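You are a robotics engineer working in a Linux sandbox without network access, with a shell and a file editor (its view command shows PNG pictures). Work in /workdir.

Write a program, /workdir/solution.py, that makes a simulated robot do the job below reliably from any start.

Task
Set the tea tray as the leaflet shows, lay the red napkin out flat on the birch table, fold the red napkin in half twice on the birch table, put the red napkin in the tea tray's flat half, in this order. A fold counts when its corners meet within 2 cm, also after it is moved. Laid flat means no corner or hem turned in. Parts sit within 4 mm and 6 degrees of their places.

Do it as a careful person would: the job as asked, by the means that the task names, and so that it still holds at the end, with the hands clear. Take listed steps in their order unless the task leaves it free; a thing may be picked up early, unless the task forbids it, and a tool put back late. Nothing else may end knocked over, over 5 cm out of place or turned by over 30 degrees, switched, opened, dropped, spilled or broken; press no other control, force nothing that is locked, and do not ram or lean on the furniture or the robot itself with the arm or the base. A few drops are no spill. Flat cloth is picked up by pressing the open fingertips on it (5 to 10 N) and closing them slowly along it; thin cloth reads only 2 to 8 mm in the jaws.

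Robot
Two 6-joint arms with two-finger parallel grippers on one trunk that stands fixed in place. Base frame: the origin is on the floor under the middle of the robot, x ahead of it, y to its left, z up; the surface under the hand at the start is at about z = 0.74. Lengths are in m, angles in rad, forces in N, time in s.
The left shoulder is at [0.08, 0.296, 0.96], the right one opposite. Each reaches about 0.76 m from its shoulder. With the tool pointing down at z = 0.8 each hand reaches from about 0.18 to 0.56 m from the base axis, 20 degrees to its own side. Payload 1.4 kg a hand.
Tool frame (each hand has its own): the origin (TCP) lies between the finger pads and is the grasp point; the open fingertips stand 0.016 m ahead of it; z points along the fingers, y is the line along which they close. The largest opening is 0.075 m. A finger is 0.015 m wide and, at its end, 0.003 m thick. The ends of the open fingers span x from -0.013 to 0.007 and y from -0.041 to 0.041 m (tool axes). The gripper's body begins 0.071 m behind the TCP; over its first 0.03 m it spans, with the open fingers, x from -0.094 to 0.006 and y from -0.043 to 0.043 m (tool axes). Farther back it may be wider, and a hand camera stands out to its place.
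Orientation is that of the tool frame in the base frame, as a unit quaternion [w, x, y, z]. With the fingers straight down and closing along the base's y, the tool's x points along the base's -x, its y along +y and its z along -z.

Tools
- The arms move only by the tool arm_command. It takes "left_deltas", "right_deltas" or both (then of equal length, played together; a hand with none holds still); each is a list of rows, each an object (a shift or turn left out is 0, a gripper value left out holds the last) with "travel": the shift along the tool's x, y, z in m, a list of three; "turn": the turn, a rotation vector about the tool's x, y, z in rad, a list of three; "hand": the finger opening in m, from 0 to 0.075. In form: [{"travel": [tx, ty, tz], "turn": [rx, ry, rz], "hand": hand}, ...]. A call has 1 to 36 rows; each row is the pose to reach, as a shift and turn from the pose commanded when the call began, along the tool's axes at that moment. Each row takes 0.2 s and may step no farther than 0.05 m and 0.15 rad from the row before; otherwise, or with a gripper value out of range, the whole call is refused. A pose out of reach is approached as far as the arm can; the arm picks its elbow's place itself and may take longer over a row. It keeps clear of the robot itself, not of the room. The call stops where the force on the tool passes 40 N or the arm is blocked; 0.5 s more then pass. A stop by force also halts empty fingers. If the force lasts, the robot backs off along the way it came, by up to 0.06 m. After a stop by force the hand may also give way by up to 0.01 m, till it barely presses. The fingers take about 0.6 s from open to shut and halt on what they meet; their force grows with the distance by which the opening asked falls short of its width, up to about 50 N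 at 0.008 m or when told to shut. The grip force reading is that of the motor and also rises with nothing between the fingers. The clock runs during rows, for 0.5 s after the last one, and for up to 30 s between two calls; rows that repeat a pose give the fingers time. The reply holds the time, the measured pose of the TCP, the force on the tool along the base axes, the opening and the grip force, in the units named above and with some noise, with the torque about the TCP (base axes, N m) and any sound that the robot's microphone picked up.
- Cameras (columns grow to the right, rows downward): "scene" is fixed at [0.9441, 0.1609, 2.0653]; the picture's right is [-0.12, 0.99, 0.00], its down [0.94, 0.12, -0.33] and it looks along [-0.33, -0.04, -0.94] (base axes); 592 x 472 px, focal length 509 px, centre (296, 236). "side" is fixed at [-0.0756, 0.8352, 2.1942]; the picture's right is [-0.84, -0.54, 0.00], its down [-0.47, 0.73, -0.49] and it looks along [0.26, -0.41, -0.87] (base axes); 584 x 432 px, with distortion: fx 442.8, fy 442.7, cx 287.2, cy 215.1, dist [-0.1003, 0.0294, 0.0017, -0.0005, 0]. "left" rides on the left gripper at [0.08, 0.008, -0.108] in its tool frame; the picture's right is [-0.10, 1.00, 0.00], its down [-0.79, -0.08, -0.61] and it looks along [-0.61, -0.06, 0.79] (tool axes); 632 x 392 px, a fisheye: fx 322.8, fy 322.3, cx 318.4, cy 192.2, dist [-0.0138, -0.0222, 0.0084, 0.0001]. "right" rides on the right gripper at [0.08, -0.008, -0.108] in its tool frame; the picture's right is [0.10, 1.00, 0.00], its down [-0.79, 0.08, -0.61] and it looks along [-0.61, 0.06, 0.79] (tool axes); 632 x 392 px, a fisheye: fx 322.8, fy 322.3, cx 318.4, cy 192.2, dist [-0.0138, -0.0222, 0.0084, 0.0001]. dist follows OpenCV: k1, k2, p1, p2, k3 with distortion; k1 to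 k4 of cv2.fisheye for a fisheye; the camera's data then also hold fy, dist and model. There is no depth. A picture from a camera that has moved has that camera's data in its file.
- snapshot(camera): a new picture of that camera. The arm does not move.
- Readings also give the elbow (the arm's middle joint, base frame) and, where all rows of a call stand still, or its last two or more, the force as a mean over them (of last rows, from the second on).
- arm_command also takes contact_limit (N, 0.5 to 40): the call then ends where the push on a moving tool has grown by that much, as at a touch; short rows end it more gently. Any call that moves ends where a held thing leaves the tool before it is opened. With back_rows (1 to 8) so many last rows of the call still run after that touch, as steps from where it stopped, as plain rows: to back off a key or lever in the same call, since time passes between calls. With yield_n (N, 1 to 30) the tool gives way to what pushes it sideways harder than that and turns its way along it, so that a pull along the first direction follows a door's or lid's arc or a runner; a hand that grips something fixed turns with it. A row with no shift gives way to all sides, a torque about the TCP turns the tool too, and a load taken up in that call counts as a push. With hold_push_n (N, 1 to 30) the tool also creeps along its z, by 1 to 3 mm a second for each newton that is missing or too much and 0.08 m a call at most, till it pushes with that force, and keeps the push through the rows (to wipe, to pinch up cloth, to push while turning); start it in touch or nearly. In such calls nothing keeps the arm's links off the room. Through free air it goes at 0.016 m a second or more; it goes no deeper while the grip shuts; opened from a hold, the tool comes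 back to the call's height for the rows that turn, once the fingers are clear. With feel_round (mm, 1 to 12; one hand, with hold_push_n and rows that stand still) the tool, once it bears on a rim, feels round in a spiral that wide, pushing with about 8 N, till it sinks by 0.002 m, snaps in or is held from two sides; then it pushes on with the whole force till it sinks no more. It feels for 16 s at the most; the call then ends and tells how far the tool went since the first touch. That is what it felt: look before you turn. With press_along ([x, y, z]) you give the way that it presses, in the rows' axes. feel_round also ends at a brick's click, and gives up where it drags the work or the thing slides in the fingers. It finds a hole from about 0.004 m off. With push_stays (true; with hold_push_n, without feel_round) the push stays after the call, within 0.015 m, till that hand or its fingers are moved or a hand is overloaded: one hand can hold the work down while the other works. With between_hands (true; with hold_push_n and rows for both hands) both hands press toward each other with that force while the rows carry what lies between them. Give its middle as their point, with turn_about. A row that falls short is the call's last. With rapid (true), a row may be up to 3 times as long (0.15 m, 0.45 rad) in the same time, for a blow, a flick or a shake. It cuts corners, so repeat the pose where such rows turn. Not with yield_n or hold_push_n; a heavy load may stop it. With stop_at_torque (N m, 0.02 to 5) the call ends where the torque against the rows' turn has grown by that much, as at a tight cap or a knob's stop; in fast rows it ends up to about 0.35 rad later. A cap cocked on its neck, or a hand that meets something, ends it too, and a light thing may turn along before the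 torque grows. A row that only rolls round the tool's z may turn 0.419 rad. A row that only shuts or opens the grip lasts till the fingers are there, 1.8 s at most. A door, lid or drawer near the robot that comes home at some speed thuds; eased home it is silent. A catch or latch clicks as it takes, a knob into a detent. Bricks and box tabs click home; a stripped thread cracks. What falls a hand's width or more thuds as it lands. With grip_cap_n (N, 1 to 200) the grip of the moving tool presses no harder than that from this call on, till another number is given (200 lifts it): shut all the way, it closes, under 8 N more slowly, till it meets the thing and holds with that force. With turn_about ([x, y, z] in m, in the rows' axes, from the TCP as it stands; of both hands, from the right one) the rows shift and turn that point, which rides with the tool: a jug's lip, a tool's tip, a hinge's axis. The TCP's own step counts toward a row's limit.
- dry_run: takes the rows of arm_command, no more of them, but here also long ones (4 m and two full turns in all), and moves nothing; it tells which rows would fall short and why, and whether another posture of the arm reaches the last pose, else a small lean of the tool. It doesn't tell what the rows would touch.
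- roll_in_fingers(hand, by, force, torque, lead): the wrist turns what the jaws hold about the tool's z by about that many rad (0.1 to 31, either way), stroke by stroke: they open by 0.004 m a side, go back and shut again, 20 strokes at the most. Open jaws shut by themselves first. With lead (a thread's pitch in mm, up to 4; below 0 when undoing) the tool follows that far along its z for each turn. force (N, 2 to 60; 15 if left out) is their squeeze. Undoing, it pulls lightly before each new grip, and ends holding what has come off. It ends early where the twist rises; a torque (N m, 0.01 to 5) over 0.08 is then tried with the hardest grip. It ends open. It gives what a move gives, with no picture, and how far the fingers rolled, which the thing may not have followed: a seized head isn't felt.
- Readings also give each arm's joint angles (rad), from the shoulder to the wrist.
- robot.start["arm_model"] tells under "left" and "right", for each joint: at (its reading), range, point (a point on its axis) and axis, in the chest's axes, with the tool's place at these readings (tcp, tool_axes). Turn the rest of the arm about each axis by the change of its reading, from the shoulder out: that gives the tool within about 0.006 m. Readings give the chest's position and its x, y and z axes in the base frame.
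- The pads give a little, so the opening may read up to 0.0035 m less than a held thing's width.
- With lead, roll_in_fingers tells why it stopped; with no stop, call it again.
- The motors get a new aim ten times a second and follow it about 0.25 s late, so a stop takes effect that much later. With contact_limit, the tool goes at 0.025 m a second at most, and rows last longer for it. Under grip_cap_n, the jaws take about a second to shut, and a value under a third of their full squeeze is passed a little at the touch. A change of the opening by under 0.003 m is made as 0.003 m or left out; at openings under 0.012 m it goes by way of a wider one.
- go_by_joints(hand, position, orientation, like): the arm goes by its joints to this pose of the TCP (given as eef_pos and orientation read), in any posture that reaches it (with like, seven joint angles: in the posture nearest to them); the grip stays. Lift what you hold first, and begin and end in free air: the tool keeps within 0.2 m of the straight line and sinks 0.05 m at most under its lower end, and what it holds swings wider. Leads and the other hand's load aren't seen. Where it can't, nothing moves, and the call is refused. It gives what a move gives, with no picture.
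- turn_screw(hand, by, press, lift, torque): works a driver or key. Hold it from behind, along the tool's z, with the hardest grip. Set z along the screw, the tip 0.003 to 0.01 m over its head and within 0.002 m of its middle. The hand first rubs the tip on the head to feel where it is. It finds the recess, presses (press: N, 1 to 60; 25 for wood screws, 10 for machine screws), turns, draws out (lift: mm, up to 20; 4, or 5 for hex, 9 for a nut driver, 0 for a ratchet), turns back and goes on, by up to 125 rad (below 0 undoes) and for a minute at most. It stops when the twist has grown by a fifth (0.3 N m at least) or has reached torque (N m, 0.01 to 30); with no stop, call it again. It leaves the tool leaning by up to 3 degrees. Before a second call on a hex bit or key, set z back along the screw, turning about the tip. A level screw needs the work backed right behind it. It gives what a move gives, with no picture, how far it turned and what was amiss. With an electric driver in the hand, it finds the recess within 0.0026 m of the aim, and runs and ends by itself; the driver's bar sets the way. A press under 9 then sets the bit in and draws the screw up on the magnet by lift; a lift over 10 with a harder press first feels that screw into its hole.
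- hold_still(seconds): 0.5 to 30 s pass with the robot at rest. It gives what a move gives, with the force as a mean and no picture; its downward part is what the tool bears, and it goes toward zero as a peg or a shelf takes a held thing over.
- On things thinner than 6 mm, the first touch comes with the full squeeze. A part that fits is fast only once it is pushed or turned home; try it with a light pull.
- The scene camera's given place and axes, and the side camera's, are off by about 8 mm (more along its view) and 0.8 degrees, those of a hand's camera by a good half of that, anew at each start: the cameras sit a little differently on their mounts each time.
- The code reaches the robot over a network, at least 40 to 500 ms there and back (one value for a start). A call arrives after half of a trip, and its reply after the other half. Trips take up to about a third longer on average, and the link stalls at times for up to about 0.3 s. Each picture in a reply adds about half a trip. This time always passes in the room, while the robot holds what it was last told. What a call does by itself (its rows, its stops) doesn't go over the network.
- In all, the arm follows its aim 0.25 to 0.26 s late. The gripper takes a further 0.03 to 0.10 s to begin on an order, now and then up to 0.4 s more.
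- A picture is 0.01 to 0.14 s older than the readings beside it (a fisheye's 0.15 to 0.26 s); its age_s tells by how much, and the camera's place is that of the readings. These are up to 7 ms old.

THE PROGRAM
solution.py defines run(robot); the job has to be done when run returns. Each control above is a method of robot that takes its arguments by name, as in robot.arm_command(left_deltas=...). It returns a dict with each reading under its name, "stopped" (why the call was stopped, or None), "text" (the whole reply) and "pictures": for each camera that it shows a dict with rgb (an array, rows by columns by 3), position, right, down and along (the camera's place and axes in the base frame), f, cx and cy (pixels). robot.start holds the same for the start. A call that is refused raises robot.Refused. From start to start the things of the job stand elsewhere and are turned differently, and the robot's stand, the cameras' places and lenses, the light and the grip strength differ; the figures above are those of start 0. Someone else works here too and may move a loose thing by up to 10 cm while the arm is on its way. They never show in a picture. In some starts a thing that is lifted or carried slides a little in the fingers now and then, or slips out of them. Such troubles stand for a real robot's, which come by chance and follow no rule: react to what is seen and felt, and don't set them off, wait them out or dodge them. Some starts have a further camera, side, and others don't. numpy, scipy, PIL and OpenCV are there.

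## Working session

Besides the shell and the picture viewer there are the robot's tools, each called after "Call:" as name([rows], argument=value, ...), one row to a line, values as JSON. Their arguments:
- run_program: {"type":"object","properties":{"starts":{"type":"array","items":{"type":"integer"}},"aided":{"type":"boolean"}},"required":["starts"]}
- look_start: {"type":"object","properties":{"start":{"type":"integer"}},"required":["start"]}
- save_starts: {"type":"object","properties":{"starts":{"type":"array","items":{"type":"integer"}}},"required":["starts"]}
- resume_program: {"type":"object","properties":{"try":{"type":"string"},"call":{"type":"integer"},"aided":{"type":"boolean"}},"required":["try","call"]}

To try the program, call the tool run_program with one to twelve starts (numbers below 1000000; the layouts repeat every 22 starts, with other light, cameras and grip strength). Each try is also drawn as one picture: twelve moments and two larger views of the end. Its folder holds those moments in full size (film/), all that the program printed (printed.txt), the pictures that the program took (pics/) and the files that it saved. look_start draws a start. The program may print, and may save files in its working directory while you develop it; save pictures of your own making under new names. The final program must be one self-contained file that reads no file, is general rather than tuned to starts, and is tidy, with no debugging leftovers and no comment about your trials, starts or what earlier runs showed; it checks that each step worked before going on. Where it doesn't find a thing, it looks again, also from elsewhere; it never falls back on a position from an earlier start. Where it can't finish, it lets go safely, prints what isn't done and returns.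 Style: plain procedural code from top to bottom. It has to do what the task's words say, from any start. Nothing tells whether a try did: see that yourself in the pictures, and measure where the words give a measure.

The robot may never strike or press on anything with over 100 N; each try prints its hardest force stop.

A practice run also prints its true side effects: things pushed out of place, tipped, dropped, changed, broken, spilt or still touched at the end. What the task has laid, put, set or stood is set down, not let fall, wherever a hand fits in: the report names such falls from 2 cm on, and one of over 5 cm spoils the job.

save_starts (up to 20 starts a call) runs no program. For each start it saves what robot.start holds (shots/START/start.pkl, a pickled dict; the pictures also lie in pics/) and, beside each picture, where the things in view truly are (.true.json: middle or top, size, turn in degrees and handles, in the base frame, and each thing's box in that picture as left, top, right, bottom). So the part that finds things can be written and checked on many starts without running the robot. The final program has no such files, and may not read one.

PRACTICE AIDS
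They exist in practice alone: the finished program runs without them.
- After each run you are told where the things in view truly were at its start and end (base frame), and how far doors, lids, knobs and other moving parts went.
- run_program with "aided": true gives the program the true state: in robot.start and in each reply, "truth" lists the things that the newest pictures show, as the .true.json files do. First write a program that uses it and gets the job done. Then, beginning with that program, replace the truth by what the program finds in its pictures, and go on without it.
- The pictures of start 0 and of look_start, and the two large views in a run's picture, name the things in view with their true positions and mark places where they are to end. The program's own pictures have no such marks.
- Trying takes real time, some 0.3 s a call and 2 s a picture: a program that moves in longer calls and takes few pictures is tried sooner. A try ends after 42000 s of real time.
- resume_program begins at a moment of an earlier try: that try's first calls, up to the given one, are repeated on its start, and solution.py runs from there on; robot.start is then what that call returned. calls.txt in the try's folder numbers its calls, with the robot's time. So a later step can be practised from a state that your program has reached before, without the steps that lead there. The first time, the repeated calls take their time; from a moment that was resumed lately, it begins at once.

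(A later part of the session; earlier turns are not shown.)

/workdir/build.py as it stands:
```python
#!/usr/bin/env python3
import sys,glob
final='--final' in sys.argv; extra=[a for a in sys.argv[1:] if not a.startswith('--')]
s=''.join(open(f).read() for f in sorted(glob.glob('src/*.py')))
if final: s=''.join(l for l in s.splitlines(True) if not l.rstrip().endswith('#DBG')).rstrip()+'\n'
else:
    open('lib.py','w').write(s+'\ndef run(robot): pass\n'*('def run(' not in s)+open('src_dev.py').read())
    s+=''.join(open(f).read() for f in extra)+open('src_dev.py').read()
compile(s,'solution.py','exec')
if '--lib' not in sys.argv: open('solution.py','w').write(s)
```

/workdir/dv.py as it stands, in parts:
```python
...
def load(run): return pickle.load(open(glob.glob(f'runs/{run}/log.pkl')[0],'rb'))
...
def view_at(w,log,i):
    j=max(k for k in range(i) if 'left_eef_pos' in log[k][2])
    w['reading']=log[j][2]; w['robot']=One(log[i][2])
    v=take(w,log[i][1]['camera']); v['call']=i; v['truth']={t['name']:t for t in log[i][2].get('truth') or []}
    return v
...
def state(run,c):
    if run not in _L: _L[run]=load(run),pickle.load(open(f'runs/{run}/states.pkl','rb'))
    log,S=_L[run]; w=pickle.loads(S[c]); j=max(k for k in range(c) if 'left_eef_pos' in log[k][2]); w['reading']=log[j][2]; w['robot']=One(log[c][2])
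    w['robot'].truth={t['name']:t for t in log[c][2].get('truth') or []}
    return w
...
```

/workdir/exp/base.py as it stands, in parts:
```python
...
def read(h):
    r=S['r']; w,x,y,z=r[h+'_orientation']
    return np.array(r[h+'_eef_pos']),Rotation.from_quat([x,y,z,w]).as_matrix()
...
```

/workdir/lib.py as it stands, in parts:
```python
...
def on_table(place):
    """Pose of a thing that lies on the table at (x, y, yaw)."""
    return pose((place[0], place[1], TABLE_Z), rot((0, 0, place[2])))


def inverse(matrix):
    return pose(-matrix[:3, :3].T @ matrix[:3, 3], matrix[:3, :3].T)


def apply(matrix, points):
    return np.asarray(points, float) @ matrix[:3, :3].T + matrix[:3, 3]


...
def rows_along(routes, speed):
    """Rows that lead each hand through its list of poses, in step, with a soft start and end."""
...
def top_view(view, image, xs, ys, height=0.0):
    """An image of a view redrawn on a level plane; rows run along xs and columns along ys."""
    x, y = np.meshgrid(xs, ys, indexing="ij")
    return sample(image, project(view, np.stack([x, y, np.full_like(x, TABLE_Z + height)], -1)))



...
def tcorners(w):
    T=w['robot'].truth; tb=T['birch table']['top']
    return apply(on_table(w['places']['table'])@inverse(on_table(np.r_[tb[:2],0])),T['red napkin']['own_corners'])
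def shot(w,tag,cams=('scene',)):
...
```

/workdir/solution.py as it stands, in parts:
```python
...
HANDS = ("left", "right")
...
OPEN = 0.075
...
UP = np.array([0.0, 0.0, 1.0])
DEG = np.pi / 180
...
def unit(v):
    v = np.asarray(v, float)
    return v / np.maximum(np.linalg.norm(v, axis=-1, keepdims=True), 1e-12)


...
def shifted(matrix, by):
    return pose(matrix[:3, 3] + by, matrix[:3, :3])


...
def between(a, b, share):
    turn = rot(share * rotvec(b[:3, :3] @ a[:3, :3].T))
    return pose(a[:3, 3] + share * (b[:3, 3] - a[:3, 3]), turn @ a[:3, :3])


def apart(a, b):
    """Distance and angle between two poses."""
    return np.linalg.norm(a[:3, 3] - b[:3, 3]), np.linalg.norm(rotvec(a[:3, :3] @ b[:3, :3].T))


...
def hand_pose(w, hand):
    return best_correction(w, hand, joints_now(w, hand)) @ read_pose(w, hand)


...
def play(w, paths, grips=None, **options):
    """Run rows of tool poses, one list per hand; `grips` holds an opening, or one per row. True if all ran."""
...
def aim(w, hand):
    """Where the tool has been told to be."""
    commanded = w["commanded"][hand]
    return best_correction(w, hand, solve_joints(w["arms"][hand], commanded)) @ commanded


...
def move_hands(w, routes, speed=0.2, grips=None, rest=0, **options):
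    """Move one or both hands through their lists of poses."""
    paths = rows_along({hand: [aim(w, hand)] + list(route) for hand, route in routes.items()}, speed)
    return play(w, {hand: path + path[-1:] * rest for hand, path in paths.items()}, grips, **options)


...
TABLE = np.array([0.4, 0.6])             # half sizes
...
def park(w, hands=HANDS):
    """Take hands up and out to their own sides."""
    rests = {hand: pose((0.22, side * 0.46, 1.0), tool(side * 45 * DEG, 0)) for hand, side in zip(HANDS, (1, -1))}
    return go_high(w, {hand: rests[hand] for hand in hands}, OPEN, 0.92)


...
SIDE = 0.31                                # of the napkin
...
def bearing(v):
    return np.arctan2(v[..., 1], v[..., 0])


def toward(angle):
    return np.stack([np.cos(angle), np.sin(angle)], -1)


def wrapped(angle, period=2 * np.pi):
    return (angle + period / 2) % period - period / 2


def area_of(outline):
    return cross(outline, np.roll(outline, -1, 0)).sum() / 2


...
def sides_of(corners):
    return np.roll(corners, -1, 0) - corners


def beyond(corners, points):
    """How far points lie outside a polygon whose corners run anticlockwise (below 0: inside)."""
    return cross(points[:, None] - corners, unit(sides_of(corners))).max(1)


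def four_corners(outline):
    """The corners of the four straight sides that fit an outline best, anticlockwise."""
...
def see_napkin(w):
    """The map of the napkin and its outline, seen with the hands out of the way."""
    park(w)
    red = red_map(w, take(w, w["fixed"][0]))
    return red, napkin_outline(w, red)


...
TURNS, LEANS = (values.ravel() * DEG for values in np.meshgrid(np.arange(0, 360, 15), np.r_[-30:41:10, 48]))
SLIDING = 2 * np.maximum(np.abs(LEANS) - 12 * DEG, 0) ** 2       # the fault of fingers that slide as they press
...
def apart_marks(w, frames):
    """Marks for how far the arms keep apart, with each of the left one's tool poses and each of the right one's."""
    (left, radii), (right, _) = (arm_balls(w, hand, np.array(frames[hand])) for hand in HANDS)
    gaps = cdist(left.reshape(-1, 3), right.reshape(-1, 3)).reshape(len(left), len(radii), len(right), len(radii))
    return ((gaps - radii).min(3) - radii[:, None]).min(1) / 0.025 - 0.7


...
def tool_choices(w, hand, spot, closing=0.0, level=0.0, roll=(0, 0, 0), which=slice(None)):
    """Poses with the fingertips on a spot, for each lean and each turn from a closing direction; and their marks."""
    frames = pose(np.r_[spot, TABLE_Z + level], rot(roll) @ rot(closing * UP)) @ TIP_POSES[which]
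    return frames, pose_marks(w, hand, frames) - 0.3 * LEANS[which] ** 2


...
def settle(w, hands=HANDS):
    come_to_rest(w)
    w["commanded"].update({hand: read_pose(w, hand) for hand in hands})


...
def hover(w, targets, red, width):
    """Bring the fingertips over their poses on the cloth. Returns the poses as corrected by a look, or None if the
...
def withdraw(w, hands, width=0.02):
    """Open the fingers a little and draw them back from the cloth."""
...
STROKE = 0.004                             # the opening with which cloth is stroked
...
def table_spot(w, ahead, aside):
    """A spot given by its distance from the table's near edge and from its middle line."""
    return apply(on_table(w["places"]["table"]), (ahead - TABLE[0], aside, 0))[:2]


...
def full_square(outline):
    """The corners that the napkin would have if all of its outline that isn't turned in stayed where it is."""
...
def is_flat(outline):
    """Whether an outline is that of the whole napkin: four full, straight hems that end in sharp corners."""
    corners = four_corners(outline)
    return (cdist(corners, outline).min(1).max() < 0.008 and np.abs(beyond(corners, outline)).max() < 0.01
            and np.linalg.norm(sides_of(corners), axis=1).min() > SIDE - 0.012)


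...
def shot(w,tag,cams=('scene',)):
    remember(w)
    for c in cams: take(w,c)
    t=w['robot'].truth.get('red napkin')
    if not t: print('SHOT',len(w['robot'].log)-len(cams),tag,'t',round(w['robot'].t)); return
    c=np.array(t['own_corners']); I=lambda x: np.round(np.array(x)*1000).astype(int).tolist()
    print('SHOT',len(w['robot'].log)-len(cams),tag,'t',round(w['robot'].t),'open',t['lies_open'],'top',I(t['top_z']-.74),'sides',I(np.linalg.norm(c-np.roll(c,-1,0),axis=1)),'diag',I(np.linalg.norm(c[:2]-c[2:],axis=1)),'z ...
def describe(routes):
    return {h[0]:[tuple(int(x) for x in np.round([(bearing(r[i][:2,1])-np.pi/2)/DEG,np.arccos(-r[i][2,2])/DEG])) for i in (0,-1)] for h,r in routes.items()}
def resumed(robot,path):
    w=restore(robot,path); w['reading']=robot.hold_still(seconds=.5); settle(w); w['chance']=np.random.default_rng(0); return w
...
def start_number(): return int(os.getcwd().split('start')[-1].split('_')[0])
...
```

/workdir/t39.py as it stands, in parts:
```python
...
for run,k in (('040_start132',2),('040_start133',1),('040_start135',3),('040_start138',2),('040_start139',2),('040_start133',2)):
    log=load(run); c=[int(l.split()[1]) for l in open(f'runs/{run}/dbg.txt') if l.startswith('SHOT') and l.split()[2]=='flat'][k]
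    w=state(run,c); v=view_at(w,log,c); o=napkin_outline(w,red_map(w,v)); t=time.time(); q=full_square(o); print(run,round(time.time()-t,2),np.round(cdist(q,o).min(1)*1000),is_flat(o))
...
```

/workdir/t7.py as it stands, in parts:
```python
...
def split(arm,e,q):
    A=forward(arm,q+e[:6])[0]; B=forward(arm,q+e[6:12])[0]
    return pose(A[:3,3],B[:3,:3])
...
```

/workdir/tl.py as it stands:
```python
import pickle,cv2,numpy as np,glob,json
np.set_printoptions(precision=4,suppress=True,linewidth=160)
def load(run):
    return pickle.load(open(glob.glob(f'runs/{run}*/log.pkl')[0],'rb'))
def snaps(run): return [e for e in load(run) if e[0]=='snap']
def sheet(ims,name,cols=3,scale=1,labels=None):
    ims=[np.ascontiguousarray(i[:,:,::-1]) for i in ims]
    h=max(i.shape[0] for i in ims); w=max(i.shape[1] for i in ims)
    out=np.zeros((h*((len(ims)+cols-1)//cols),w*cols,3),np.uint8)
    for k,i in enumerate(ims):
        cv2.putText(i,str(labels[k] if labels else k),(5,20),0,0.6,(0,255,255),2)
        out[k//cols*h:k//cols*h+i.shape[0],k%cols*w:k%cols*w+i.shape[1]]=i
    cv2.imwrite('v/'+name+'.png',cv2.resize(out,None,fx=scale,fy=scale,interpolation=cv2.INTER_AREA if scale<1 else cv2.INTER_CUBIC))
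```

View /workdir/v/a.png

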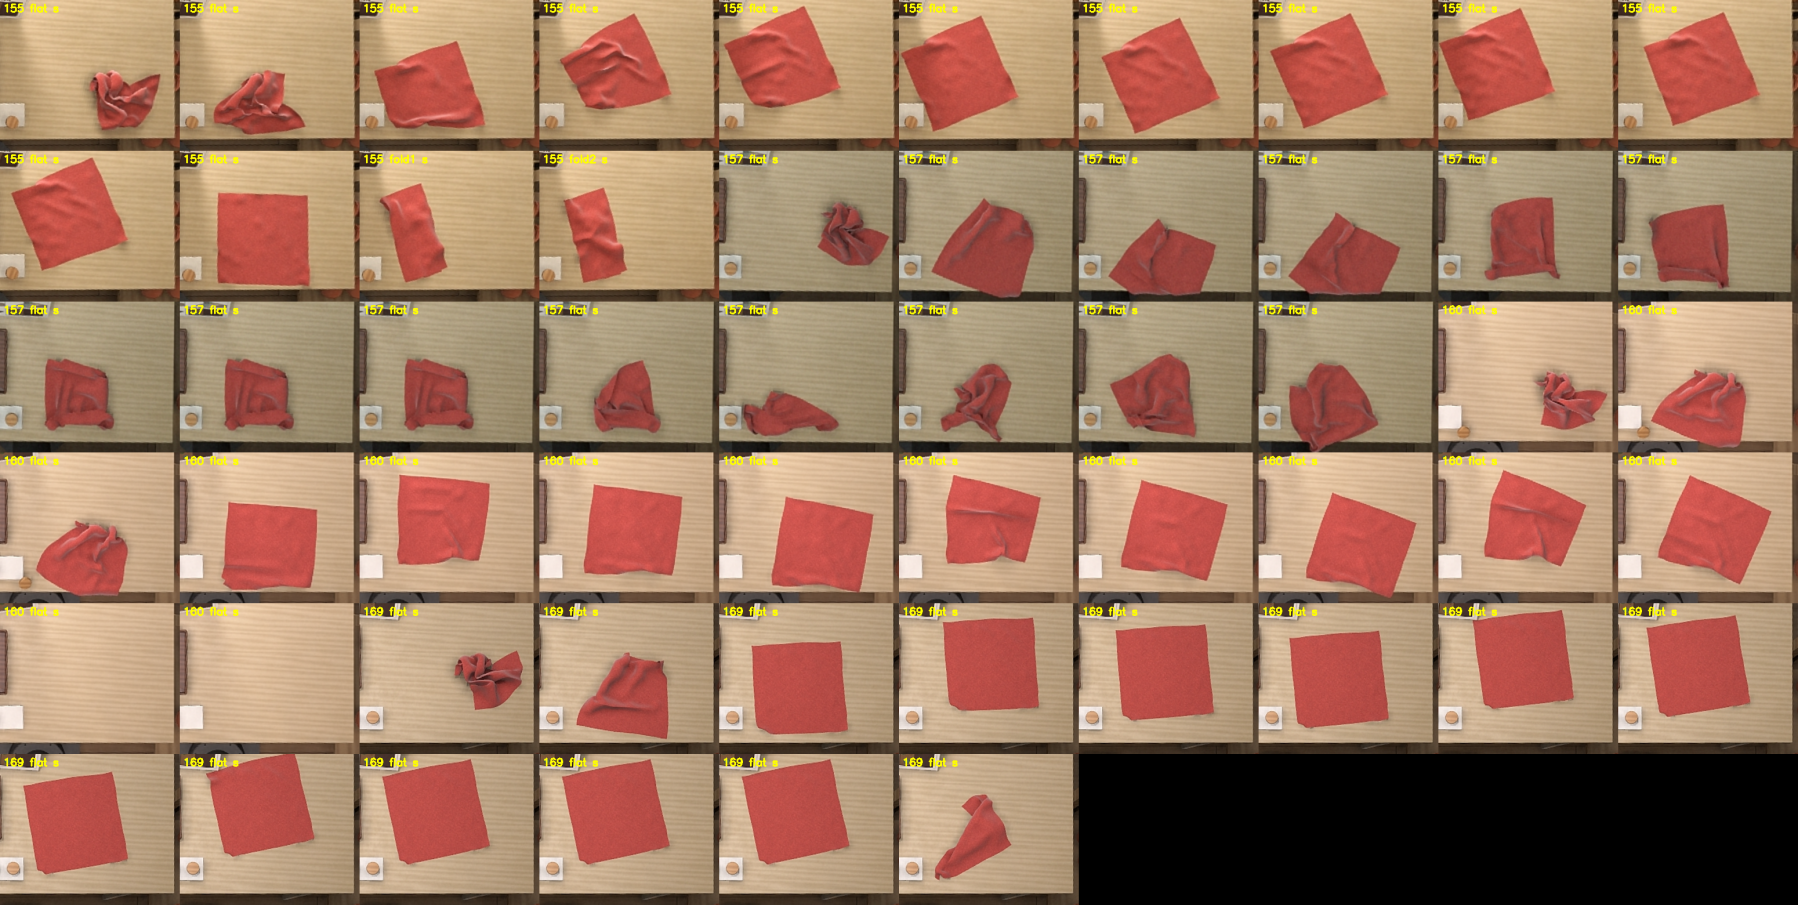

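```bash
cd /workdir && cat dv.py | head -60; cat > t40.py <<'EOF'
# heap + after first stroke, enlarged, with true corners
from dv import *
import sys
ims=[];L=[]
def top(w,v,T,res=.0012):
    tb=w['places']['table']; xs=tb[0]+np.arange(-.02,-.43,-res); ys=tb[1]+np.arange(-.08,-.62,-res)
    im=np.clip(top_view(v,v['rgb'],xs,ys,.005),0,255).astype(np.uint8).copy()
    c=apply(on_table(tb)@inverse(on_table(np.r_[T['birch table']['top'][:2],0])),T['red napkin']['own_corners'])
    for i,p in enumerate(c):
        q=(int((ys[0]-p[1])/res),int((xs[0]-p[0])/res)); cv2.circle(im,q,3,(0,255,255),-1); cv2.putText(im,str(i),q,0,.5,(0,255,255),1)
    return im
for s in sys.argv[2].split(','):
    run=f'{sys.argv[1]}_start{s}'; log=load(run); k=0
    for l in open(f'runs/{run}/dbg.txt'):
        if l.startswith('SHOT') and l.split()[2]=='flat':
            if str(k) in sys.argv[3].split(','):
                c=int(l.split()[1]); w=state(run,c); v=view_at(w,log,c); T={t['name']:t for t in log[c][2]['truth']}
                ims.append(top(w,v,T)); L.append(f'{s} {k}')
            k+=1
sheet(ims,'a',4,1,L)
EOF
python3 t40.py 041 154,155,157,158,160,161,166,169 0,1
```

```text
import pickle,cv2,numpy as np,glob,json
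from lib import *
from tl import sheet
np.set_printoptions(precision=4,suppress=True,linewidth=170)
def load(run): return pickle.load(open(glob.glob(f'runs/{run}/log.pkl')[0],'rb'))
def world(run,tag):
    return pickle.load(open(f'runs/{run}/w_{tag}.pkl','rb'))
class One:
    def __init__(s,r): s.r=r; s.log=[]
    def snapshot(s,camera): return s.r
def view_at(w,log,i):
    j=max(k for k in range(i) if 'left_eef_pos' in log[k][2])
    w['reading']=log[j][2]; w['robot']=One(log[i][2])
    v=take(w,log[i][1]['camera']); v['call']=i; v['truth']={t['name']:t for t in log[i][2].get('truth') or []}
    return v
def views(w,log,names=None):
    return [view_at(w,log,i) for i,e in enumerate(log) if e[0]=='snapshot' and (names is None or e[1]['camera'] in names)]
def draw(view,outline,good=None,scale=2,camera=None,im=None,color=None):
    if im is None: im=cv2.resize(np.clip(view['rgb'],0,255).astype(np.uint8),None,fx=scale,fy=scale,interpolation=cv2.INTER_CUBIC)
    px=project(view,outline[:,:3],camera)
    for k,p in enumerate(px):
        if abs(p).max()<3000:
            c=color or ((0,255,0) if good is None or good[k] else (255,0,255))
            cv2.circle(im,tuple(np.round(((p+.5)*scale-.5)*16).astype(int)),16,c,-1,cv2.LINE_AA,4)
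    return im
def alltruth(log):
    T={}
    for e in log:
        for t in e[2].get('truth') or []: T.setdefault(t['name'],t)
    return T
import io,contextlib
def quiet(f,*a,**k):
    o=io.StringIO()
    with contextlib.redirect_stdout(o): r=f(*a,**k)
    return r,o.getvalue()
_L={}
def state(run,c):
    if run not in _L: _L[run]=load(run),pickle.load(open(f'runs/{run}/states.pkl','rb'))
    log,S=_L[run]; w=pickle.loads(S[c]); j=max(k for k in range(c) if 'left_eef_pos' in log[k][2]); w['reading']=log[j][2]; w['robot']=One(log[c][2])
    w['robot'].truth={t['name']:t for t in log[c][2].get('truth') or []}
    return w
def calls(run):
    if run not in _L: _L[run]=load(run),pickle.load(open(f'runs/{run}/states.pkl','rb'))
    return sorted(_L[run][1])
def overlay(w,v,name,frame=None,size=200,scale=2):
    f=w['parts'][name] if frame is None else frame
    o=part_outline(name,f,v['pose'][:3,3]); o=o[~hidden(o[:,:3],v['pose'][:3,3],drums_of({name:f}))]
    vv=dict(v,rgb=255*(v['rgb']/255)**.7); im=draw(vv,o,scale=scale,color=(255,0,255))
    c=project(v,apply(f,UP*height(name)/2))
    return cv2.getRectSubPix(im,(int(size*scale),int(size*scale)),tuple(float(a) for a in c*scale))
```

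View /workdir/v/a.png

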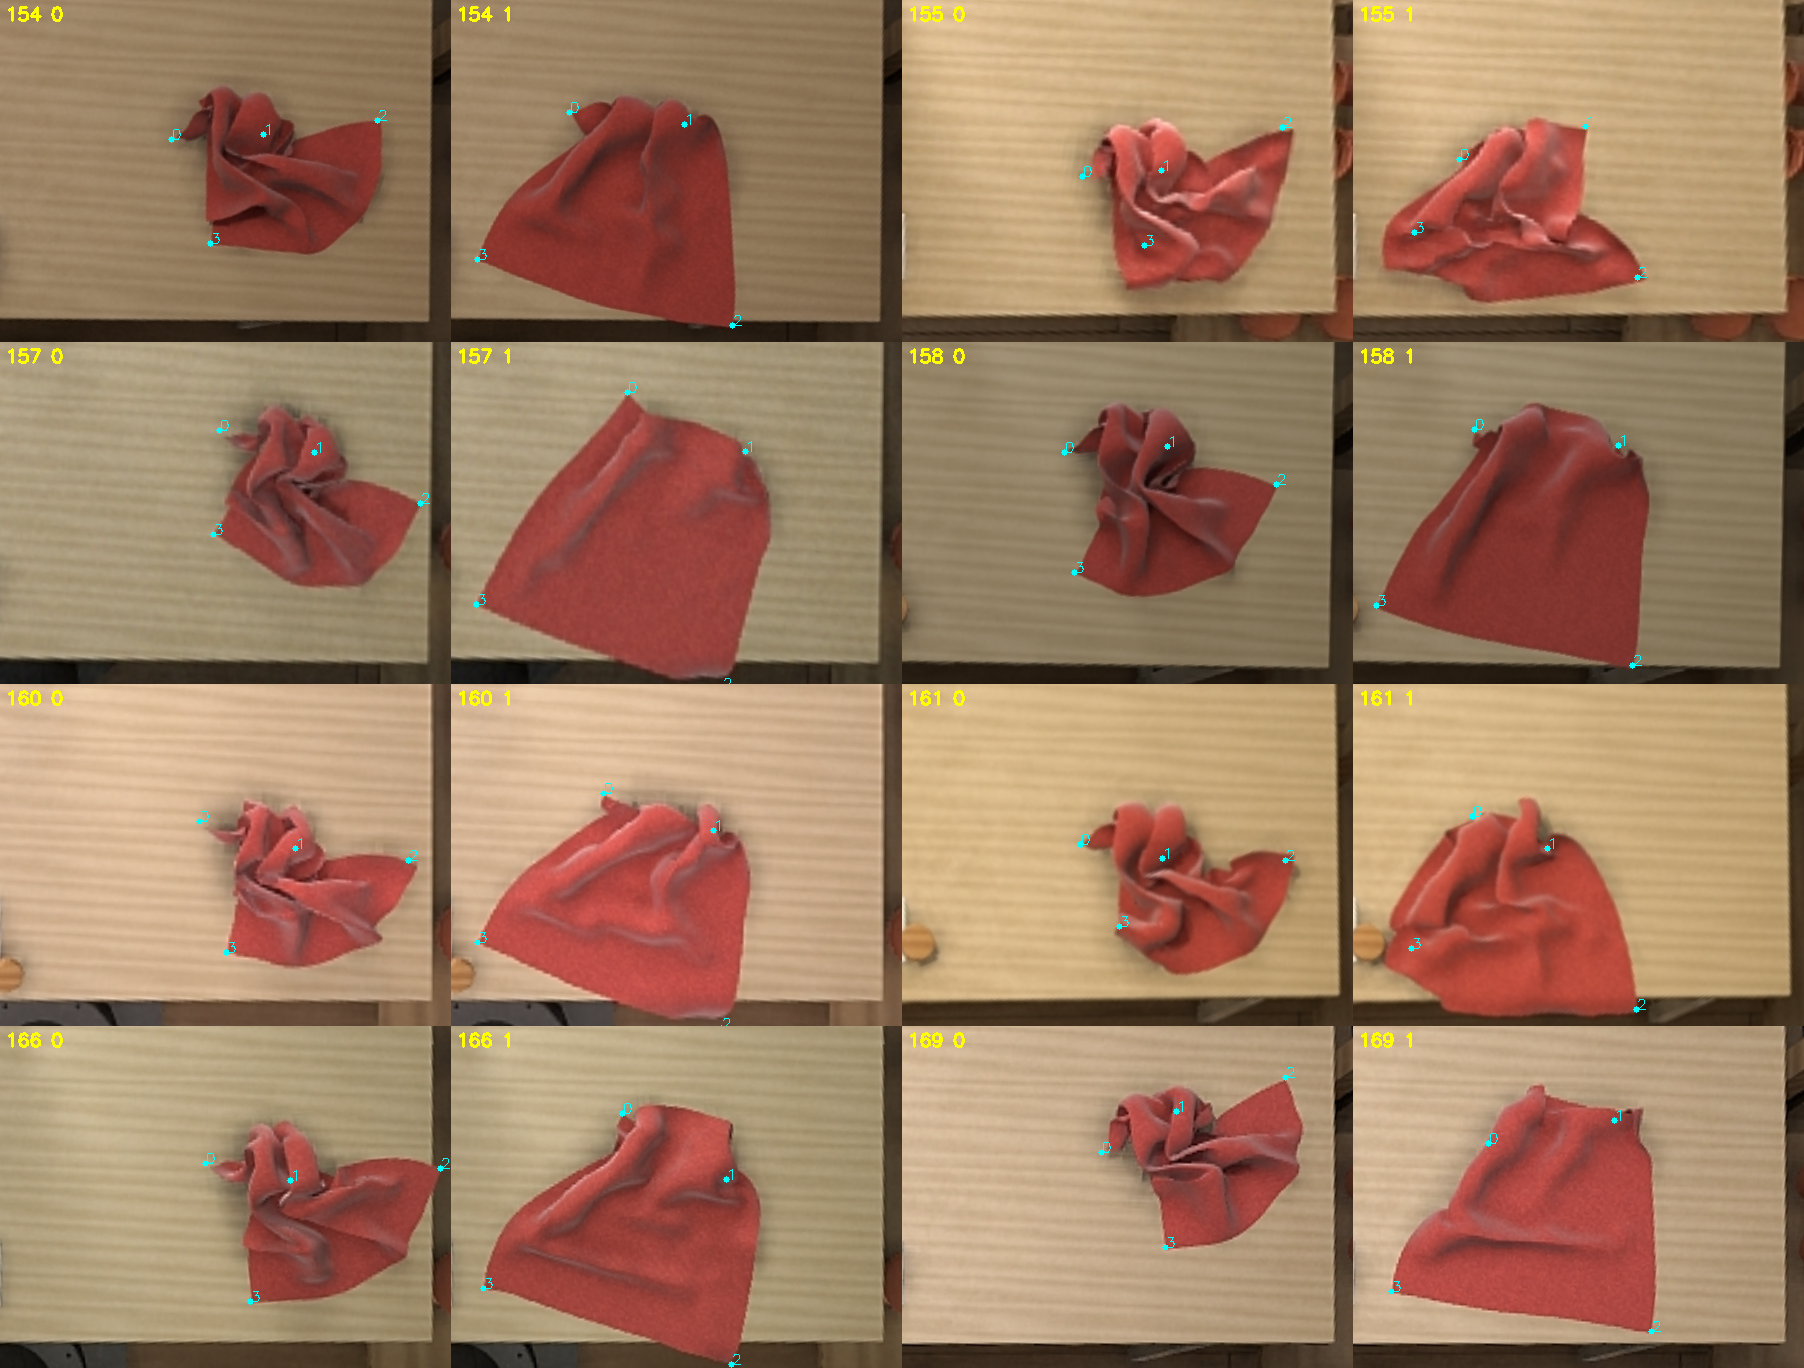

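```bash
cd /workdir && cp -r src src_bak7 && grep -n "def park" -A22 src/c_room.py && grep -n "def clearance" -B2 -A28 src/d_parts.py && grep -n "def high_route" -A26 src/d_parts.py && grep -n "^TABLE\b\|^TABLE =\|^BOARD\|^TRAY\|^PLATE\|^TRAVEL_Z\|^HAND_POINTS" -A1 src/*.py | cut -c1-220; for s in 154 155 160 166 169; do grep CHECKPOINT runs/041_start$s/dbg.txt | head -6 | tr '\n' ' '; echo; done
```

```text
197:def park(w, hands=HANDS):
198-    """Take hands up and out to their own sides."""
199-    rests = {hand: pose((0.22, side * 0.46, 1.0), tool(side * 45 * DEG, 0)) for hand, side in zip(HANDS, (1, -1))}
200-    return go_high(w, {hand: rests[hand] for hand in hands}, OPEN, 0.92)
201-
202-
203-def calibration_poses(w):
204-    board, tray, table = (w["places"][name] for name in ("board", "tray", "table"))
205-    near, right = table[0] - TABLE[0], table[1] - TABLE[1]
206-    looks = {"left": [(board[0] - 0.065, board[1] + 0.17, 0.96, 15, -10), (board[0] - 0.065, board[1], 0.97, 0, -10),
207-                      (board[0] - 0.065, board[1] - 0.19, 0.96, -15, -10), (near + 0.15, board[1] - 0.25, 0.92, -60, 15),
208-                      (tray[0] - 0.08, tray[1] - 0.06, 0.9, 30, 10), (tray[0] - 0.02, tray[1] + 0.12, 0.88, 15, 30),
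209-                      (tray[0] - 0.08, tray[1] + 0.22, 0.92, -35, 10)],
210-             "right": [(near + 0.1, board[1] - 0.35, 0.95, 60, 0), (near + 0.2, board[1] - 0.36, 0.89, 70, 25),
211-                       (near + 0.1, board[1] - 0.42, 0.92, 15, -10), (near + 0.04, right + 0.16, 0.95, -40, -15),
212-                       (near + 0.2, right + 0.25, 0.9, 80, 15), (near + 0.03, right + 0.25, 0.98, 30, -10)]}
213-    return {hand: [reachable_look(w, hand, look[:3], look[3] * DEG, look[4] * DEG) for look in looks[hand]]
214-            for hand in HANDS}
215-
216-
217-def calibrate(w):
218-    """Find the furniture, and learn from it how the cameras and the arms differ from their readings."""
219-    park(w)
328-
329-
330:def clearance(w, points, but=()):
331-    """How far a set of points, or each of many sets, keeps from the table and from what stands on it."""
332-    tray, board = (apply(inverse(on_table(w["places"][name])), points) for name in ("tray", "board"))
333-    gaps = [tray[..., 2],
334-            np.maximum(np.max(np.abs(board[..., :2]) - BOARD, -1), board[..., 2] - BOARD_TOP),
335-            np.maximum(np.max(np.abs(tray[..., :2]) - TRAY, -1), tray[..., 2] - TRAY_RIM)]
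336-    for name, frame in w["parts"].items():
337-        if name not in but:
338-            x, y, z = np.moveaxis(apply(inverse(frame), points), -1, 0)
339-            gaps.append(np.maximum(np.hypot(x, y) - widest(name)[0], z - height(name)))
340-    return np.min(gaps, (0, -1))
341-
342-
343-def plate_clearance(points):
344-    x, _, z = np.moveaxis(points, -1, 0)
345-    return np.max([x - PLATE[0], PLATE[1] - z, z - PLATE[2]], 0).min(-1) - 0.005
346-
347-
348-def facing(frame, azimuth):
349-    """A round part's pose, turned about its own axis so that its x axis points toward `azimuth`."""
350-    side = unit(np.cross(frame[:3, 2], (np.cos(azimuth), np.sin(azimuth), 0)))
351-    return pose(frame[:3, 3], np.c_[np.cross(side, frame[:3, 2]), side, frame[:3, 2]])
352-
353-
354-def grip_of(name, lean):
355-    """The tool's pose in a part's frame when it holds the part at this lean."""
356-    axes = tool(0, lean)
357-    on_axis = np.array([0.0005 + 0.003 * np.clip(lean / (35 * DEG), -1, 1), 0, TIP - 0.004 * abs(np.sin(lean))])
358-    lowest = max((x - on_axis[0]) * np.sin(lean) for x in (-0.006, 0.007)) + (TIP - on_axis[2]) * np.cos(lean)
428:def high_route(w, hand, target, level=TRAVEL_Z):
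429-    """Poses that lead up over all that stands on the table, across by the joints, and down to a pose."""
430-    arm, corners = w["arms"][hand], [shifted(end, UP * max(0, level - end[2, 3])) for end in (aim(w, hand), target)]
431-    for index, corner in enumerate(corners):
432-        drawn_back = [corner @ pose((0, 0, -back)) for back in np.arange(0, 0.1, 0.01)]
433-        corners[index] = max(drawn_back, key=lambda end: min(0.05, joint_room(w, hand, end)))
434-    first, last = (np.clip(solve_joints(arm, as_read(w, hand, end)), *(arm["range"] + (0.08, -0.08)).T) for end in corners)
435-    across = [best_correction(w, hand, q) @ forward(arm, q)[0] for q in np.linspace(first, last, 7)]
436-    return [shifted(step, UP * max(0, level - 0.02 - step[2, 3])) for step in across] + [target]
437-
438-
439-def travel(w, hand, target, **options):
440-    """Go to a pose by the high route, and come to rest. True if the hand has got there."""
441-    done = any(move(w, hand, *high_route(w, hand, target), **options) for _ in range(3))
442-    come_to_rest(w)
443-    return done
444-
445-
446-def holds(w, hand):
447-    return abs(opening(w, hand) + 0.001 - 2 * PARTS[w["held"][hand][0]]["grip"][0]) < 0.005
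448-
449-
450-def let_go(w, hand):
451-    """Open the fingers and draw the hand up from the part that it held."""
452-    name, _ = w["held"].pop(hand)
453-    set_grip(w, hand, wide_for(name))
454-    move(w, hand, shifted(aim(w, hand), UP * rise_for(name)), speed=0.08)
src/c_room.py:4:TABLE = np.array([0.4, 0.6])             # half sizes
src/c_room.py:5:BOARD = np.array([0.039, 0.2495])
src/c_room.py:6:TRAY = np.array([0.1094, 0.1854])
src/c_room.py:7:BOARD_TOP = 0.008
src/c_room.py:8:TRAY_FLOOR, TRAY_INSERT, TRAY_RIM = 0.005, 0.0143, 0.021
src/c_room.py:9:TRAY_INSIDE = np.array([0.104, 0.1798])
src/c_room.py-10-INSERT_EDGE = 0.0266                       # the flat half lies to the right of this line
--
src/d_parts.py:310:PLATE = (0.178, 0.8, 0.895)                # the robot's own plate: front, underside, top
src/d_parts.py:311:TRAVEL_Z = 0.89
src/d_parts.py-312-
--
src/d_parts.py:325:HAND_POINTS = np.vstack([box_corners((0.102,), (-0.023, 0.023), (-0.104, -0.132)), (0.05, 0, -0.12),
src/d_parts.py-326-                         box_corners((-0.094, 0.008), (-0.05, 0.05), (-0.062, -0.1)),
CHECKPOINT flat0 call 34 t 76.7 CHECKPOINT flat1 call 50 t 114.2 CHECKPOINT flat2 call 66 t 150.8 CHECKPOINT flat3 call 84 t 192.5 CHECKPOINT flat4 call 118 t 270.5 CHECKPOINT flat5 call 134 t 307.6 
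CHECKPOINT flat0 call 34 t 65.5 CHECKPOINT flat1 call 50 t 98.1 CHECKPOINT flat2 call 83 t 162.1 CHECKPOINT flat3 call 98 t 193.6 CHECKPOINT flat4 call 114 t 221.0 CHECKPOINT flat5 call 129 t 253.0 
CHECKPOINT flat0 call 34 t 80.8 CHECKPOINT flat1 call 50 t 120.3 CHECKPOINT flat2 call 72 t 190.7 CHECKPOINT flat3 call 107 t 271.2 CHECKPOINT flat4 call 125 t 313.2 CHECKPOINT flat5 call 141 t 348.4 
CHECKPOINT flat0 call 34 t 66.8 CHECKPOINT flat1 call 50 t 99.4 CHECKPOINT flat2 call 84 t 169.4 CHECKPOINT flat3 call 102 t 203.4 CHECKPOINT flat4 call 118 t 235.3 CHECKPOINT flat5 call 134 t 267.2 
CHECKPOINT flat0 call 34 t 68.5 CHECKPOINT flat1 call 50 t 101.8 CHECKPOINT flat2 call 84 t 173.6 CHECKPOINT flat3 call 100 t 205.1 CHECKPOINT flat4 call 116 t 237.2 CHECKPOINT flat5 call 132 t 269.5 
```

```bash
cd /workdir && cat > exp/g0.py <<'EOF'
def plan_slide(w, spots, ends, closing=0.0, twist=0.0, strictness=0.0):
    """The best routes for sliding fingertips along the table from `spots` to `ends`, and a mark for them."""
    frames, marks = {}, {}
    for hand in HANDS:
        frames[hand], marks[hand] = np.tile(aim(w, hand), (2, 1, 1, 1)), np.ones(1)
        if hand in spots:
            poses, worths = zip(tool_choices(w, hand, spots[hand], closing), tool_choices(w, hand, ends[hand], closing + twist))
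            worth = np.minimum(*worths)
            worth = np.where(worth > -0.1, 0.1 * worth + np.minimum(worth, 0.5) - SLIDING / 2 - 0.1 * LEANS ** 2
                             - strictness * wrapped(TURNS, np.pi) ** 2, -np.inf)
            best = np.argsort(-worth)[:40]
            frames[hand], marks[hand] = np.array(poses)[:, best], worth[best]
    gaps = np.minimum(*(apart_marks(w, {hand: frames[hand][end] for hand in HANDS}) for end in (0, 1)))
    pairs = np.where(gaps > 0, np.minimum(gaps, np.minimum.outer(*marks.values())) + 0.01 * np.add.outer(*marks.values()), -np.inf)
    picks = dict(zip(HANDS, np.unravel_index(pairs.argmax(), pairs.shape)))
    return pairs.max(), {hand: list(frames[hand][:, picks[hand]]) for hand in spots}


def slide(w, red, routes, width=STROKE, force=3):
    """Press the fingertips on the cloth where the routes begin, and slide it to where they end."""
    targets = hover(w, {hand: route[0] for hand, route in routes.items()}, red, width)
    if not targets or not move_hands(w, {hand: [shifted(targets[hand], 0.006 * UP)] for hand in routes}, 0.04):
        return False
    far = max(apart(*route)[0] + 0.1 * apart(*route)[1] for route in routes.values())
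    shares = np.r_[np.zeros(7), np.linspace(0, 1 + 0.006 / far, min(29, 3 + int(far / 0.008)))]
    done = play(w, {hand: [shifted(between(*route, share), (aim(w, hand) - route[0])[:3, 3]) for share in shares]
                    for hand, route in routes.items()}, hold_push_n=force)
    print('   slid', {h: (np.round((hand_pose(w,h)-routes[h][1])[:3,3]*1000).tolist(), w['reading'][h+'_ft_force']) for h in routes})
    withdraw(w, list(routes), width)
    return done
def status(w,tag='flat'):
    red,o=see_napkin(w); c=four_corners(o); shot(w,tag,('scene',))
    print("FLAT", is_flat(o), round(area_of(o) / SIDE ** 2, 3), np.round(np.linalg.norm(sides_of(c), axis=1) * 1000), np.round(cdist(c, o).min(1) * 1000), round(np.abs(beyond(c, o)).max() * 1000))
    return red,o
def to_uv(w,p): return apply(inverse(on_table(w['places']['table'])),np.r_[p,0])[:2]+(TABLE[0],0)
EOF
cat > exp/g1.py <<'EOF'
ST={154:4,155:2,160:4,166:2,169:2}
def run(robot):
    s=start_number(); w=resumed(robot,f'/workdir/runs/041_start{s}/w_flat{ST[s]}.pkl')
    for k in range(2):
        red,o=status(w); sq=full_square(o); i=(sq+sides_of(sq)/2)[:,0].argmin(); sq=np.roll(sq,-i,0)   # 0 near-left, 1 near-right
        if k and is_flat(o): break
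        a,b=unit(sq[1]-sq[0]),unit(sq[3]-sq[0])
        spots={'left':sq[0]+.05*a+.075*b,'right':sq[1]-.05*a+.075*b}
        ends={'left':table_spot(w,.025,-.28+.11),'right':table_spot(w,.025,-.28-.11)}
        m,r=plan_slide(w,spots,ends); print('comb',m,describe(r))
        try: slide(w,red,r)
        except w['robot'].Refused as e:
            print('REFUSED',e); settle(w); park(w)
            m,r=plan_slide(w,{'right':np.mean(list(spots.values()),0)},{'right':table_spot(w,.025,-.28)},np.pi/2,0,1); slide(w,red,r,OPEN)
        red,o=status(w); c=four_corners(o); i=(c+sides_of(c)/2)[:,0].argmax(); far=np.roll(c,-i,0)[:2]
        ang=bearing(far[1]-far[0])-np.pi/2; spot=far.mean(0)-.06*toward(ang)
        m,r=plan_slide(w,{'right':spot},{'right':table_spot(w,.185+.095,-.28)},ang+np.pi/2,-ang,1); print('back',m,round(ang/DEG),describe(r))
        slide(w,red,r,OPEN)
    status(w)
EOF
./build.py exp/g0.py exp/g1.py && grep -n "^def tool(" -A3 solution.py >/dev/null; python3 -c "import ast;ast.parse(open('solution.py').read())"
```

```text
(no output)
```

Call:
resume_program(try="041_start166", call=84, aided=true)

```text
start 166: the program ran to its end; ended at 307 s after 76 calls; force stops 0; side effects: none; picture: runs/042_start166/film.png
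truly, at the start (base frame, m): wooden tea tray middle [0.563, 0.294, 0.751], turned -92.0 degrees; tea cup middle [0.417, 0.553, 0.781], turned -53.0 degrees; mint tea tin middle [0.342, 0.226, 0.778], turned -7.0 degrees; sugar pot middle [0.313, 0.157, 0.767], turned -17.0 degrees; tea infuser middle [0.391, 0.425, 0.775], turned 56.0 degrees; cup lid middle [0.365, 0.32, 0.763], turned -90.0 degrees; sugar pot lid middle [0.315, 0.083, 0.754], turned 167.0 degrees; red napkin middle [0.453, -0.322, 0.757], its own corners [[0.495, -0.206, 0.766], [0.474, -0.309, 0.741], [0.489, -0.489, 0.741], [0.329, -0.26, 0.741]], 38% lying open; birch table top [0.68, 0.12, 0.74], turned -90.0 degrees; tea tray's flat half top [0.56, 0.218, 0.745], turned -92.0 degrees; drying board middle [0.365, 0.29, 0.744], turned -90.0 degrees
truly, at the end (base frame, m): wooden tea tray middle [0.563, 0.294, 0.751], turned -92.0 degrees; tea cup middle [0.417, 0.553, 0.781], turned -53.0 degrees; mint tea tin middle [0.342, 0.226, 0.778], turned -7.0 degrees; sugar pot middle [0.313, 0.157, 0.767], turned -17.0 degrees; tea infuser middle [0.391, 0.425, 0.775], turned 56.0 degrees; cup lid middle [0.365, 0.32, 0.763], turned -90.0 degrees; sugar pot lid middle [0.314, 0.087, 0.754], turned 168.0 degrees; red napkin middle [0.455, -0.159, 0.741], its own corners [[0.608, 0.002, 0.741], [0.61, -0.311, 0.741], [0.303, -0.317, 0.741], [0.333, -0.045, 0.741]], 99% lying open; birch table top [0.68, 0.12, 0.74], turned -90.0 degrees; tea tray's flat half top [0.56, 0.218, 0.745], turned -92.0 degrees; moisture meter middle [0.3, -0.667, 0.91], turned 90.0 degrees; copper watering jug middle [0.088, -0.731, 0.962], turned -70.0 degrees; drying board middle [0.365, 0.29, 0.744], turned -90.0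 degrees; soaking bowl middle [-0.12, -0.68, 0.928], turned 90.0 degrees; seedling tray middle [0.57, -0.71, 0.934], turned 90.0 degrees
```

```bash
cd /workdir && grep -v "cloth shift\|sunk\|CHECKPOINT\|  look" runs/042_start166/dbg.txt | cut -c1-220; python3 cs.py 042 flat scene 5 1
```

```text
SHOT 5 flat t 173 open 0.95 top 14 sides [312, 296, 278, 275] diag [435, 383] z [1, 1, 1, 1] w [750, 750]
FLAT False 0.984 [314. 307. 308. 309.] [32.  9.  5.  0.] 22
comb 0.612 {'l': [(-150, 0), (-150, 0)], 'r': [(-105, 0), (-105, 0)]}
   slid {'left': ([6.0, -10.0, 2.0], [4.2, -3.8, 7.1]), 'right': ([10.0, 2.0, 3.0], [5.1, 2.1, 6.7])}
SHOT 24 flat t 213 open 0.89 top 5 sides [312, 270, 274, 272] diag [414, 381] z [1, 1, -33, -2] w [745, 748]
FLAT False 0.879 [272. 309. 272. 311.] [1. 6. 1. 0.] 4
back 0.5803110230977891 0 {'r': [(0, 20), (0, 20)]}
   slid {'right': ([12.0, -2.0, -2.0], [-9.6, -2.1, 2.6])}
SHOT 40 flat t 239 open 0.99 top 9 sides [313, 306, 273, 278] diag [439, 384] z [1, 1, 1, 1] w [745, 748]
FLAT False 0.999 [309. 314. 309. 313.] [30.  6.  6.  1.] 21
comb 0.612 {'l': [(-150, 0), (-150, 0)], 'r': [(-105, 0), (-105, 0)]}
   slid {'left': ([7.0, -10.0, 1.0], [5.3, -4.1, 6.5]), 'right': ([13.0, 4.0, 3.0], [4.8, -0.5, 9.7])}
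SHOT 59 flat t 279 open 0.9 top 5 sides [311, 272, 278, 271] diag [417, 381] z [1, 1, -34, -2] w [750, 750]
FLAT False 0.884 [273. 308. 273. 315.] [1. 5. 2. 2.] 4
back 0.5803110230977891 -1 {'r': [(-1, 20), (0, 20)]}
   slid {'right': ([14.0, 0.0, -3.0], [-11.7, -2.8, 2.6])}
SHOT 76 flat t 307 open 0.99 top 9 sides [313, 307, 274, 279] diag [441, 384] z [1, 1, 1, 1] w [750, 750]
FLAT False 1.002 [311. 314. 309. 314.] [30.  6.  6.  2.] 21
```

View /workdir/v/a.png

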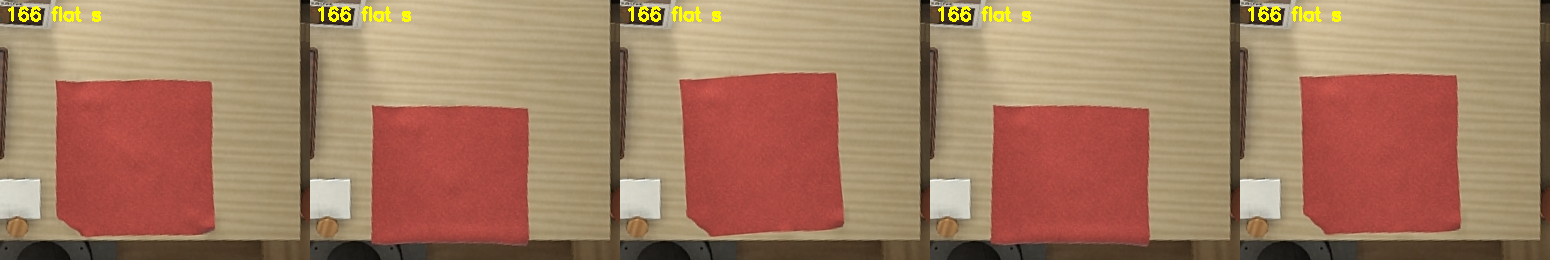

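```bash
cd /workdir
cat > exp/g0.py <<'EOF'
def plan_slide(w, paths, closings=None):
    """The best routes for sliding fingertips through lists of spots on the table, and a mark for them.

    `closings` gives the direction in which the fingers are to close at each spot.
    """
    count, frames, marks = max(map(len, paths.values())), {}, {}
    for hand in HANDS:
        frames[hand], marks[hand] = np.tile(aim(w, hand), (count, 1, 1, 1)), np.ones(1)
        if hand in paths:
            poses, worths = zip(*(tool_choices(w, hand, *stop) for stop in zip(paths[hand], closings or [0] * count)))
            worth = np.min(worths, 0)
            faults = SLIDING / 2 + 0.1 * LEANS ** 2 + bool(closings) * wrapped(TURNS, np.pi) ** 2
            worth = np.where(worth > -0.1, 0.1 * worth + np.minimum(worth, 0.5) - faults, -np.inf)
            best = np.argsort(-worth)[:40]
            frames[hand], marks[hand] = np.array(poses)[:, best], worth[best]
    gaps = np.min([apart_marks(w, {hand: frames[hand][stop] for hand in HANDS}) for stop in range(count)], 0)
    pairs = np.where(gaps > 0, np.minimum(gaps, np.minimum.outer(*marks.values())) + 0.01 * np.add.outer(*marks.values()), -np.inf)
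    picks = dict(zip(HANDS, np.unravel_index(pairs.argmax(), pairs.shape)))
    return pairs.max(), {hand: list(frames[hand][:, picks[hand]]) for hand in paths}


def slide(w, red, routes, width=STROKE, force=3):
    """Press the fingertips on the cloth where the routes begin, and slide it along them."""
    targets = hover(w, {hand: route[0] for hand, route in routes.items()}, red, width)
    if not targets or not move_hands(w, {hand: [shifted(targets[hand], 0.006 * UP)] for hand in routes}, 0.04):
        return False
    for hand, route in routes.items():
        lagging = route[:-1] + [shifted(route[-1], 0.01 * unit(route[-1][:3, 3] - route[-2][:3, 3]))]
        routes[hand] = [shifted(step, (aim(w, hand) - route[0])[:3, 3]) for step in lagging]
    length = max(sum(apart(a, b)[0] for a, b in zip(route, route[1:])) for route in routes.values())
    paths = rows_along(routes, max(0.04, length / 5))
    done = play(w, {hand: routes[hand][:1] * 7 + path[:29] for hand, path in paths.items()}, hold_push_n=force)
    print('   slid', {h: (np.round((hand_pose(w,h)-routes[h][-1])[:3,3]*1000).tolist(), w['reading'][h+'_ft_force']) for h in routes})
    withdraw(w, list(routes), width)
    return done
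def status(w,tag='flat'):
    red,o=see_napkin(w); c=four_corners(o); shot(w,tag,('scene',))
    print("FLAT", is_flat(o), round(area_of(o) / SIDE ** 2, 3), np.round(np.linalg.norm(sides_of(c), axis=1) * 1000), np.round(cdist(c, o).min(1) * 1000), round(np.abs(beyond(c, o)).max() * 1000))
    return red,o
def to_uv(w,p): return apply(inverse(on_table(w['places']['table'])),np.r_[p,0])[:2]+(TABLE[0],0)
EOF
cat > exp/g1.py <<'EOF'
ST={154:4,155:2,160:4,166:2,169:2}
def run(robot):
    s=start_number(); w=resumed(robot,f'/workdir/runs/041_start{s}/w_flat{ST[s]}.pkl')
    for k in range(2):
        red,o=status(w); sq=full_square(o); i=(sq+sides_of(sq)/2)[:,0].argmin(); sq=np.roll(sq,-i,0)   # 0 near-left, 1 near-right
        if k and is_flat(o): break
        a,b=unit(sq[1]-sq[0]),unit(sq[3]-sq[0])
        m,r=plan_slide(w,{'left':[sq[0]+.045*a+.085*b,table_spot(w,.03,-.28+.115)],'right':[sq[1]-.045*a+.085*b,table_spot(w,.03,-.28-.115)]}); print('comb',m,describe(r))
        slide(w,red,r)
        red,o=status(w); c=four_corners(o); i=(c+sides_of(c)/2)[:,0].argmax(); far=np.roll(c,-i,0)[:2]
        ang=bearing(far[1]-far[0])-np.pi/2; spot=far.mean(0)-.06*toward(ang)
        m,r=plan_slide(w,{'right':[spot,table_spot(w,.25-.125,-.28),table_spot(w,.185+.095,-.28)]},[ang+np.pi/2,np.pi/2,np.pi/2]); print('back',m,round(ang/DEG),describe(r))
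        slide(w,red,r,OPEN)
    else: status(w)
EOF
./build.py exp/g0.py exp/g1.py
```

```text
(no output)
```

Call:
resume_program(try="041_start166", call=84, aided=true)

```text
start 166: the program ran to its end; ended at 238 s after 40 calls; force stops 0; side effects: none; picture: runs/043_start166/film.png
truly, at the start (base frame, m): wooden tea tray middle [0.563, 0.294, 0.751], turned -92.0 degrees; tea cup middle [0.417, 0.553, 0.781], turned -53.0 degrees; mint tea tin middle [0.342, 0.226, 0.778], turned -7.0 degrees; sugar pot middle [0.313, 0.157, 0.767], turned -17.0 degrees; tea infuser middle [0.391, 0.425, 0.775], turned 56.0 degrees; cup lid middle [0.365, 0.32, 0.763], turned -90.0 degrees; sugar pot lid middle [0.315, 0.083, 0.754], turned 167.0 degrees; red napkin middle [0.453, -0.322, 0.757], its own corners [[0.495, -0.206, 0.766], [0.474, -0.309, 0.741], [0.489, -0.489, 0.741], [0.329, -0.26, 0.741]], 38% lying open; birch table top [0.68, 0.12, 0.74], turned -90.0 degrees; tea tray's flat half top [0.56, 0.218, 0.745], turned -92.0 degrees; drying board middle [0.365, 0.29, 0.744], turned -90.0 degrees
truly, at the end (base frame, m): wooden tea tray middle [0.563, 0.294, 0.751], turned -92.0 degrees; tea cup middle [0.417, 0.553, 0.781], turned -53.0 degrees; mint tea tin middle [0.342, 0.226, 0.778], turned -7.0 degrees; sugar pot middle [0.313, 0.157, 0.767], turned -17.0 degrees; tea infuser middle [0.391, 0.425, 0.775], turned 56.0 degrees; cup lid middle [0.365, 0.32, 0.763], turned -90.0 degrees; sugar pot lid middle [0.314, 0.087, 0.754], turned 168.0 degrees; red napkin middle [0.432, -0.159, 0.741], its own corners [[0.586, 0.002, 0.741], [0.589, -0.311, 0.741], [0.281, -0.318, 0.741], [0.271, -0.01, 0.739]], 100%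 lying open; birch table top [0.68, 0.12, 0.74], turned -90.0 degrees; tea tray's flat half top [0.56, 0.218, 0.745], turned -92.0 degrees; moisture meter middle [0.3, -0.667, 0.91], turned 90.0 degrees; copper watering jug middle [0.088, -0.731, 0.962], turned -70.0 degrees; drying board middle [0.365, 0.29, 0.744], turned -90.0 degrees; soaking bowl middle [-0.12, -0.68, 0.928], turned 90.0 degrees; seedling tray middle [0.57, -0.71, 0.934], turned 90.0 degrees
```

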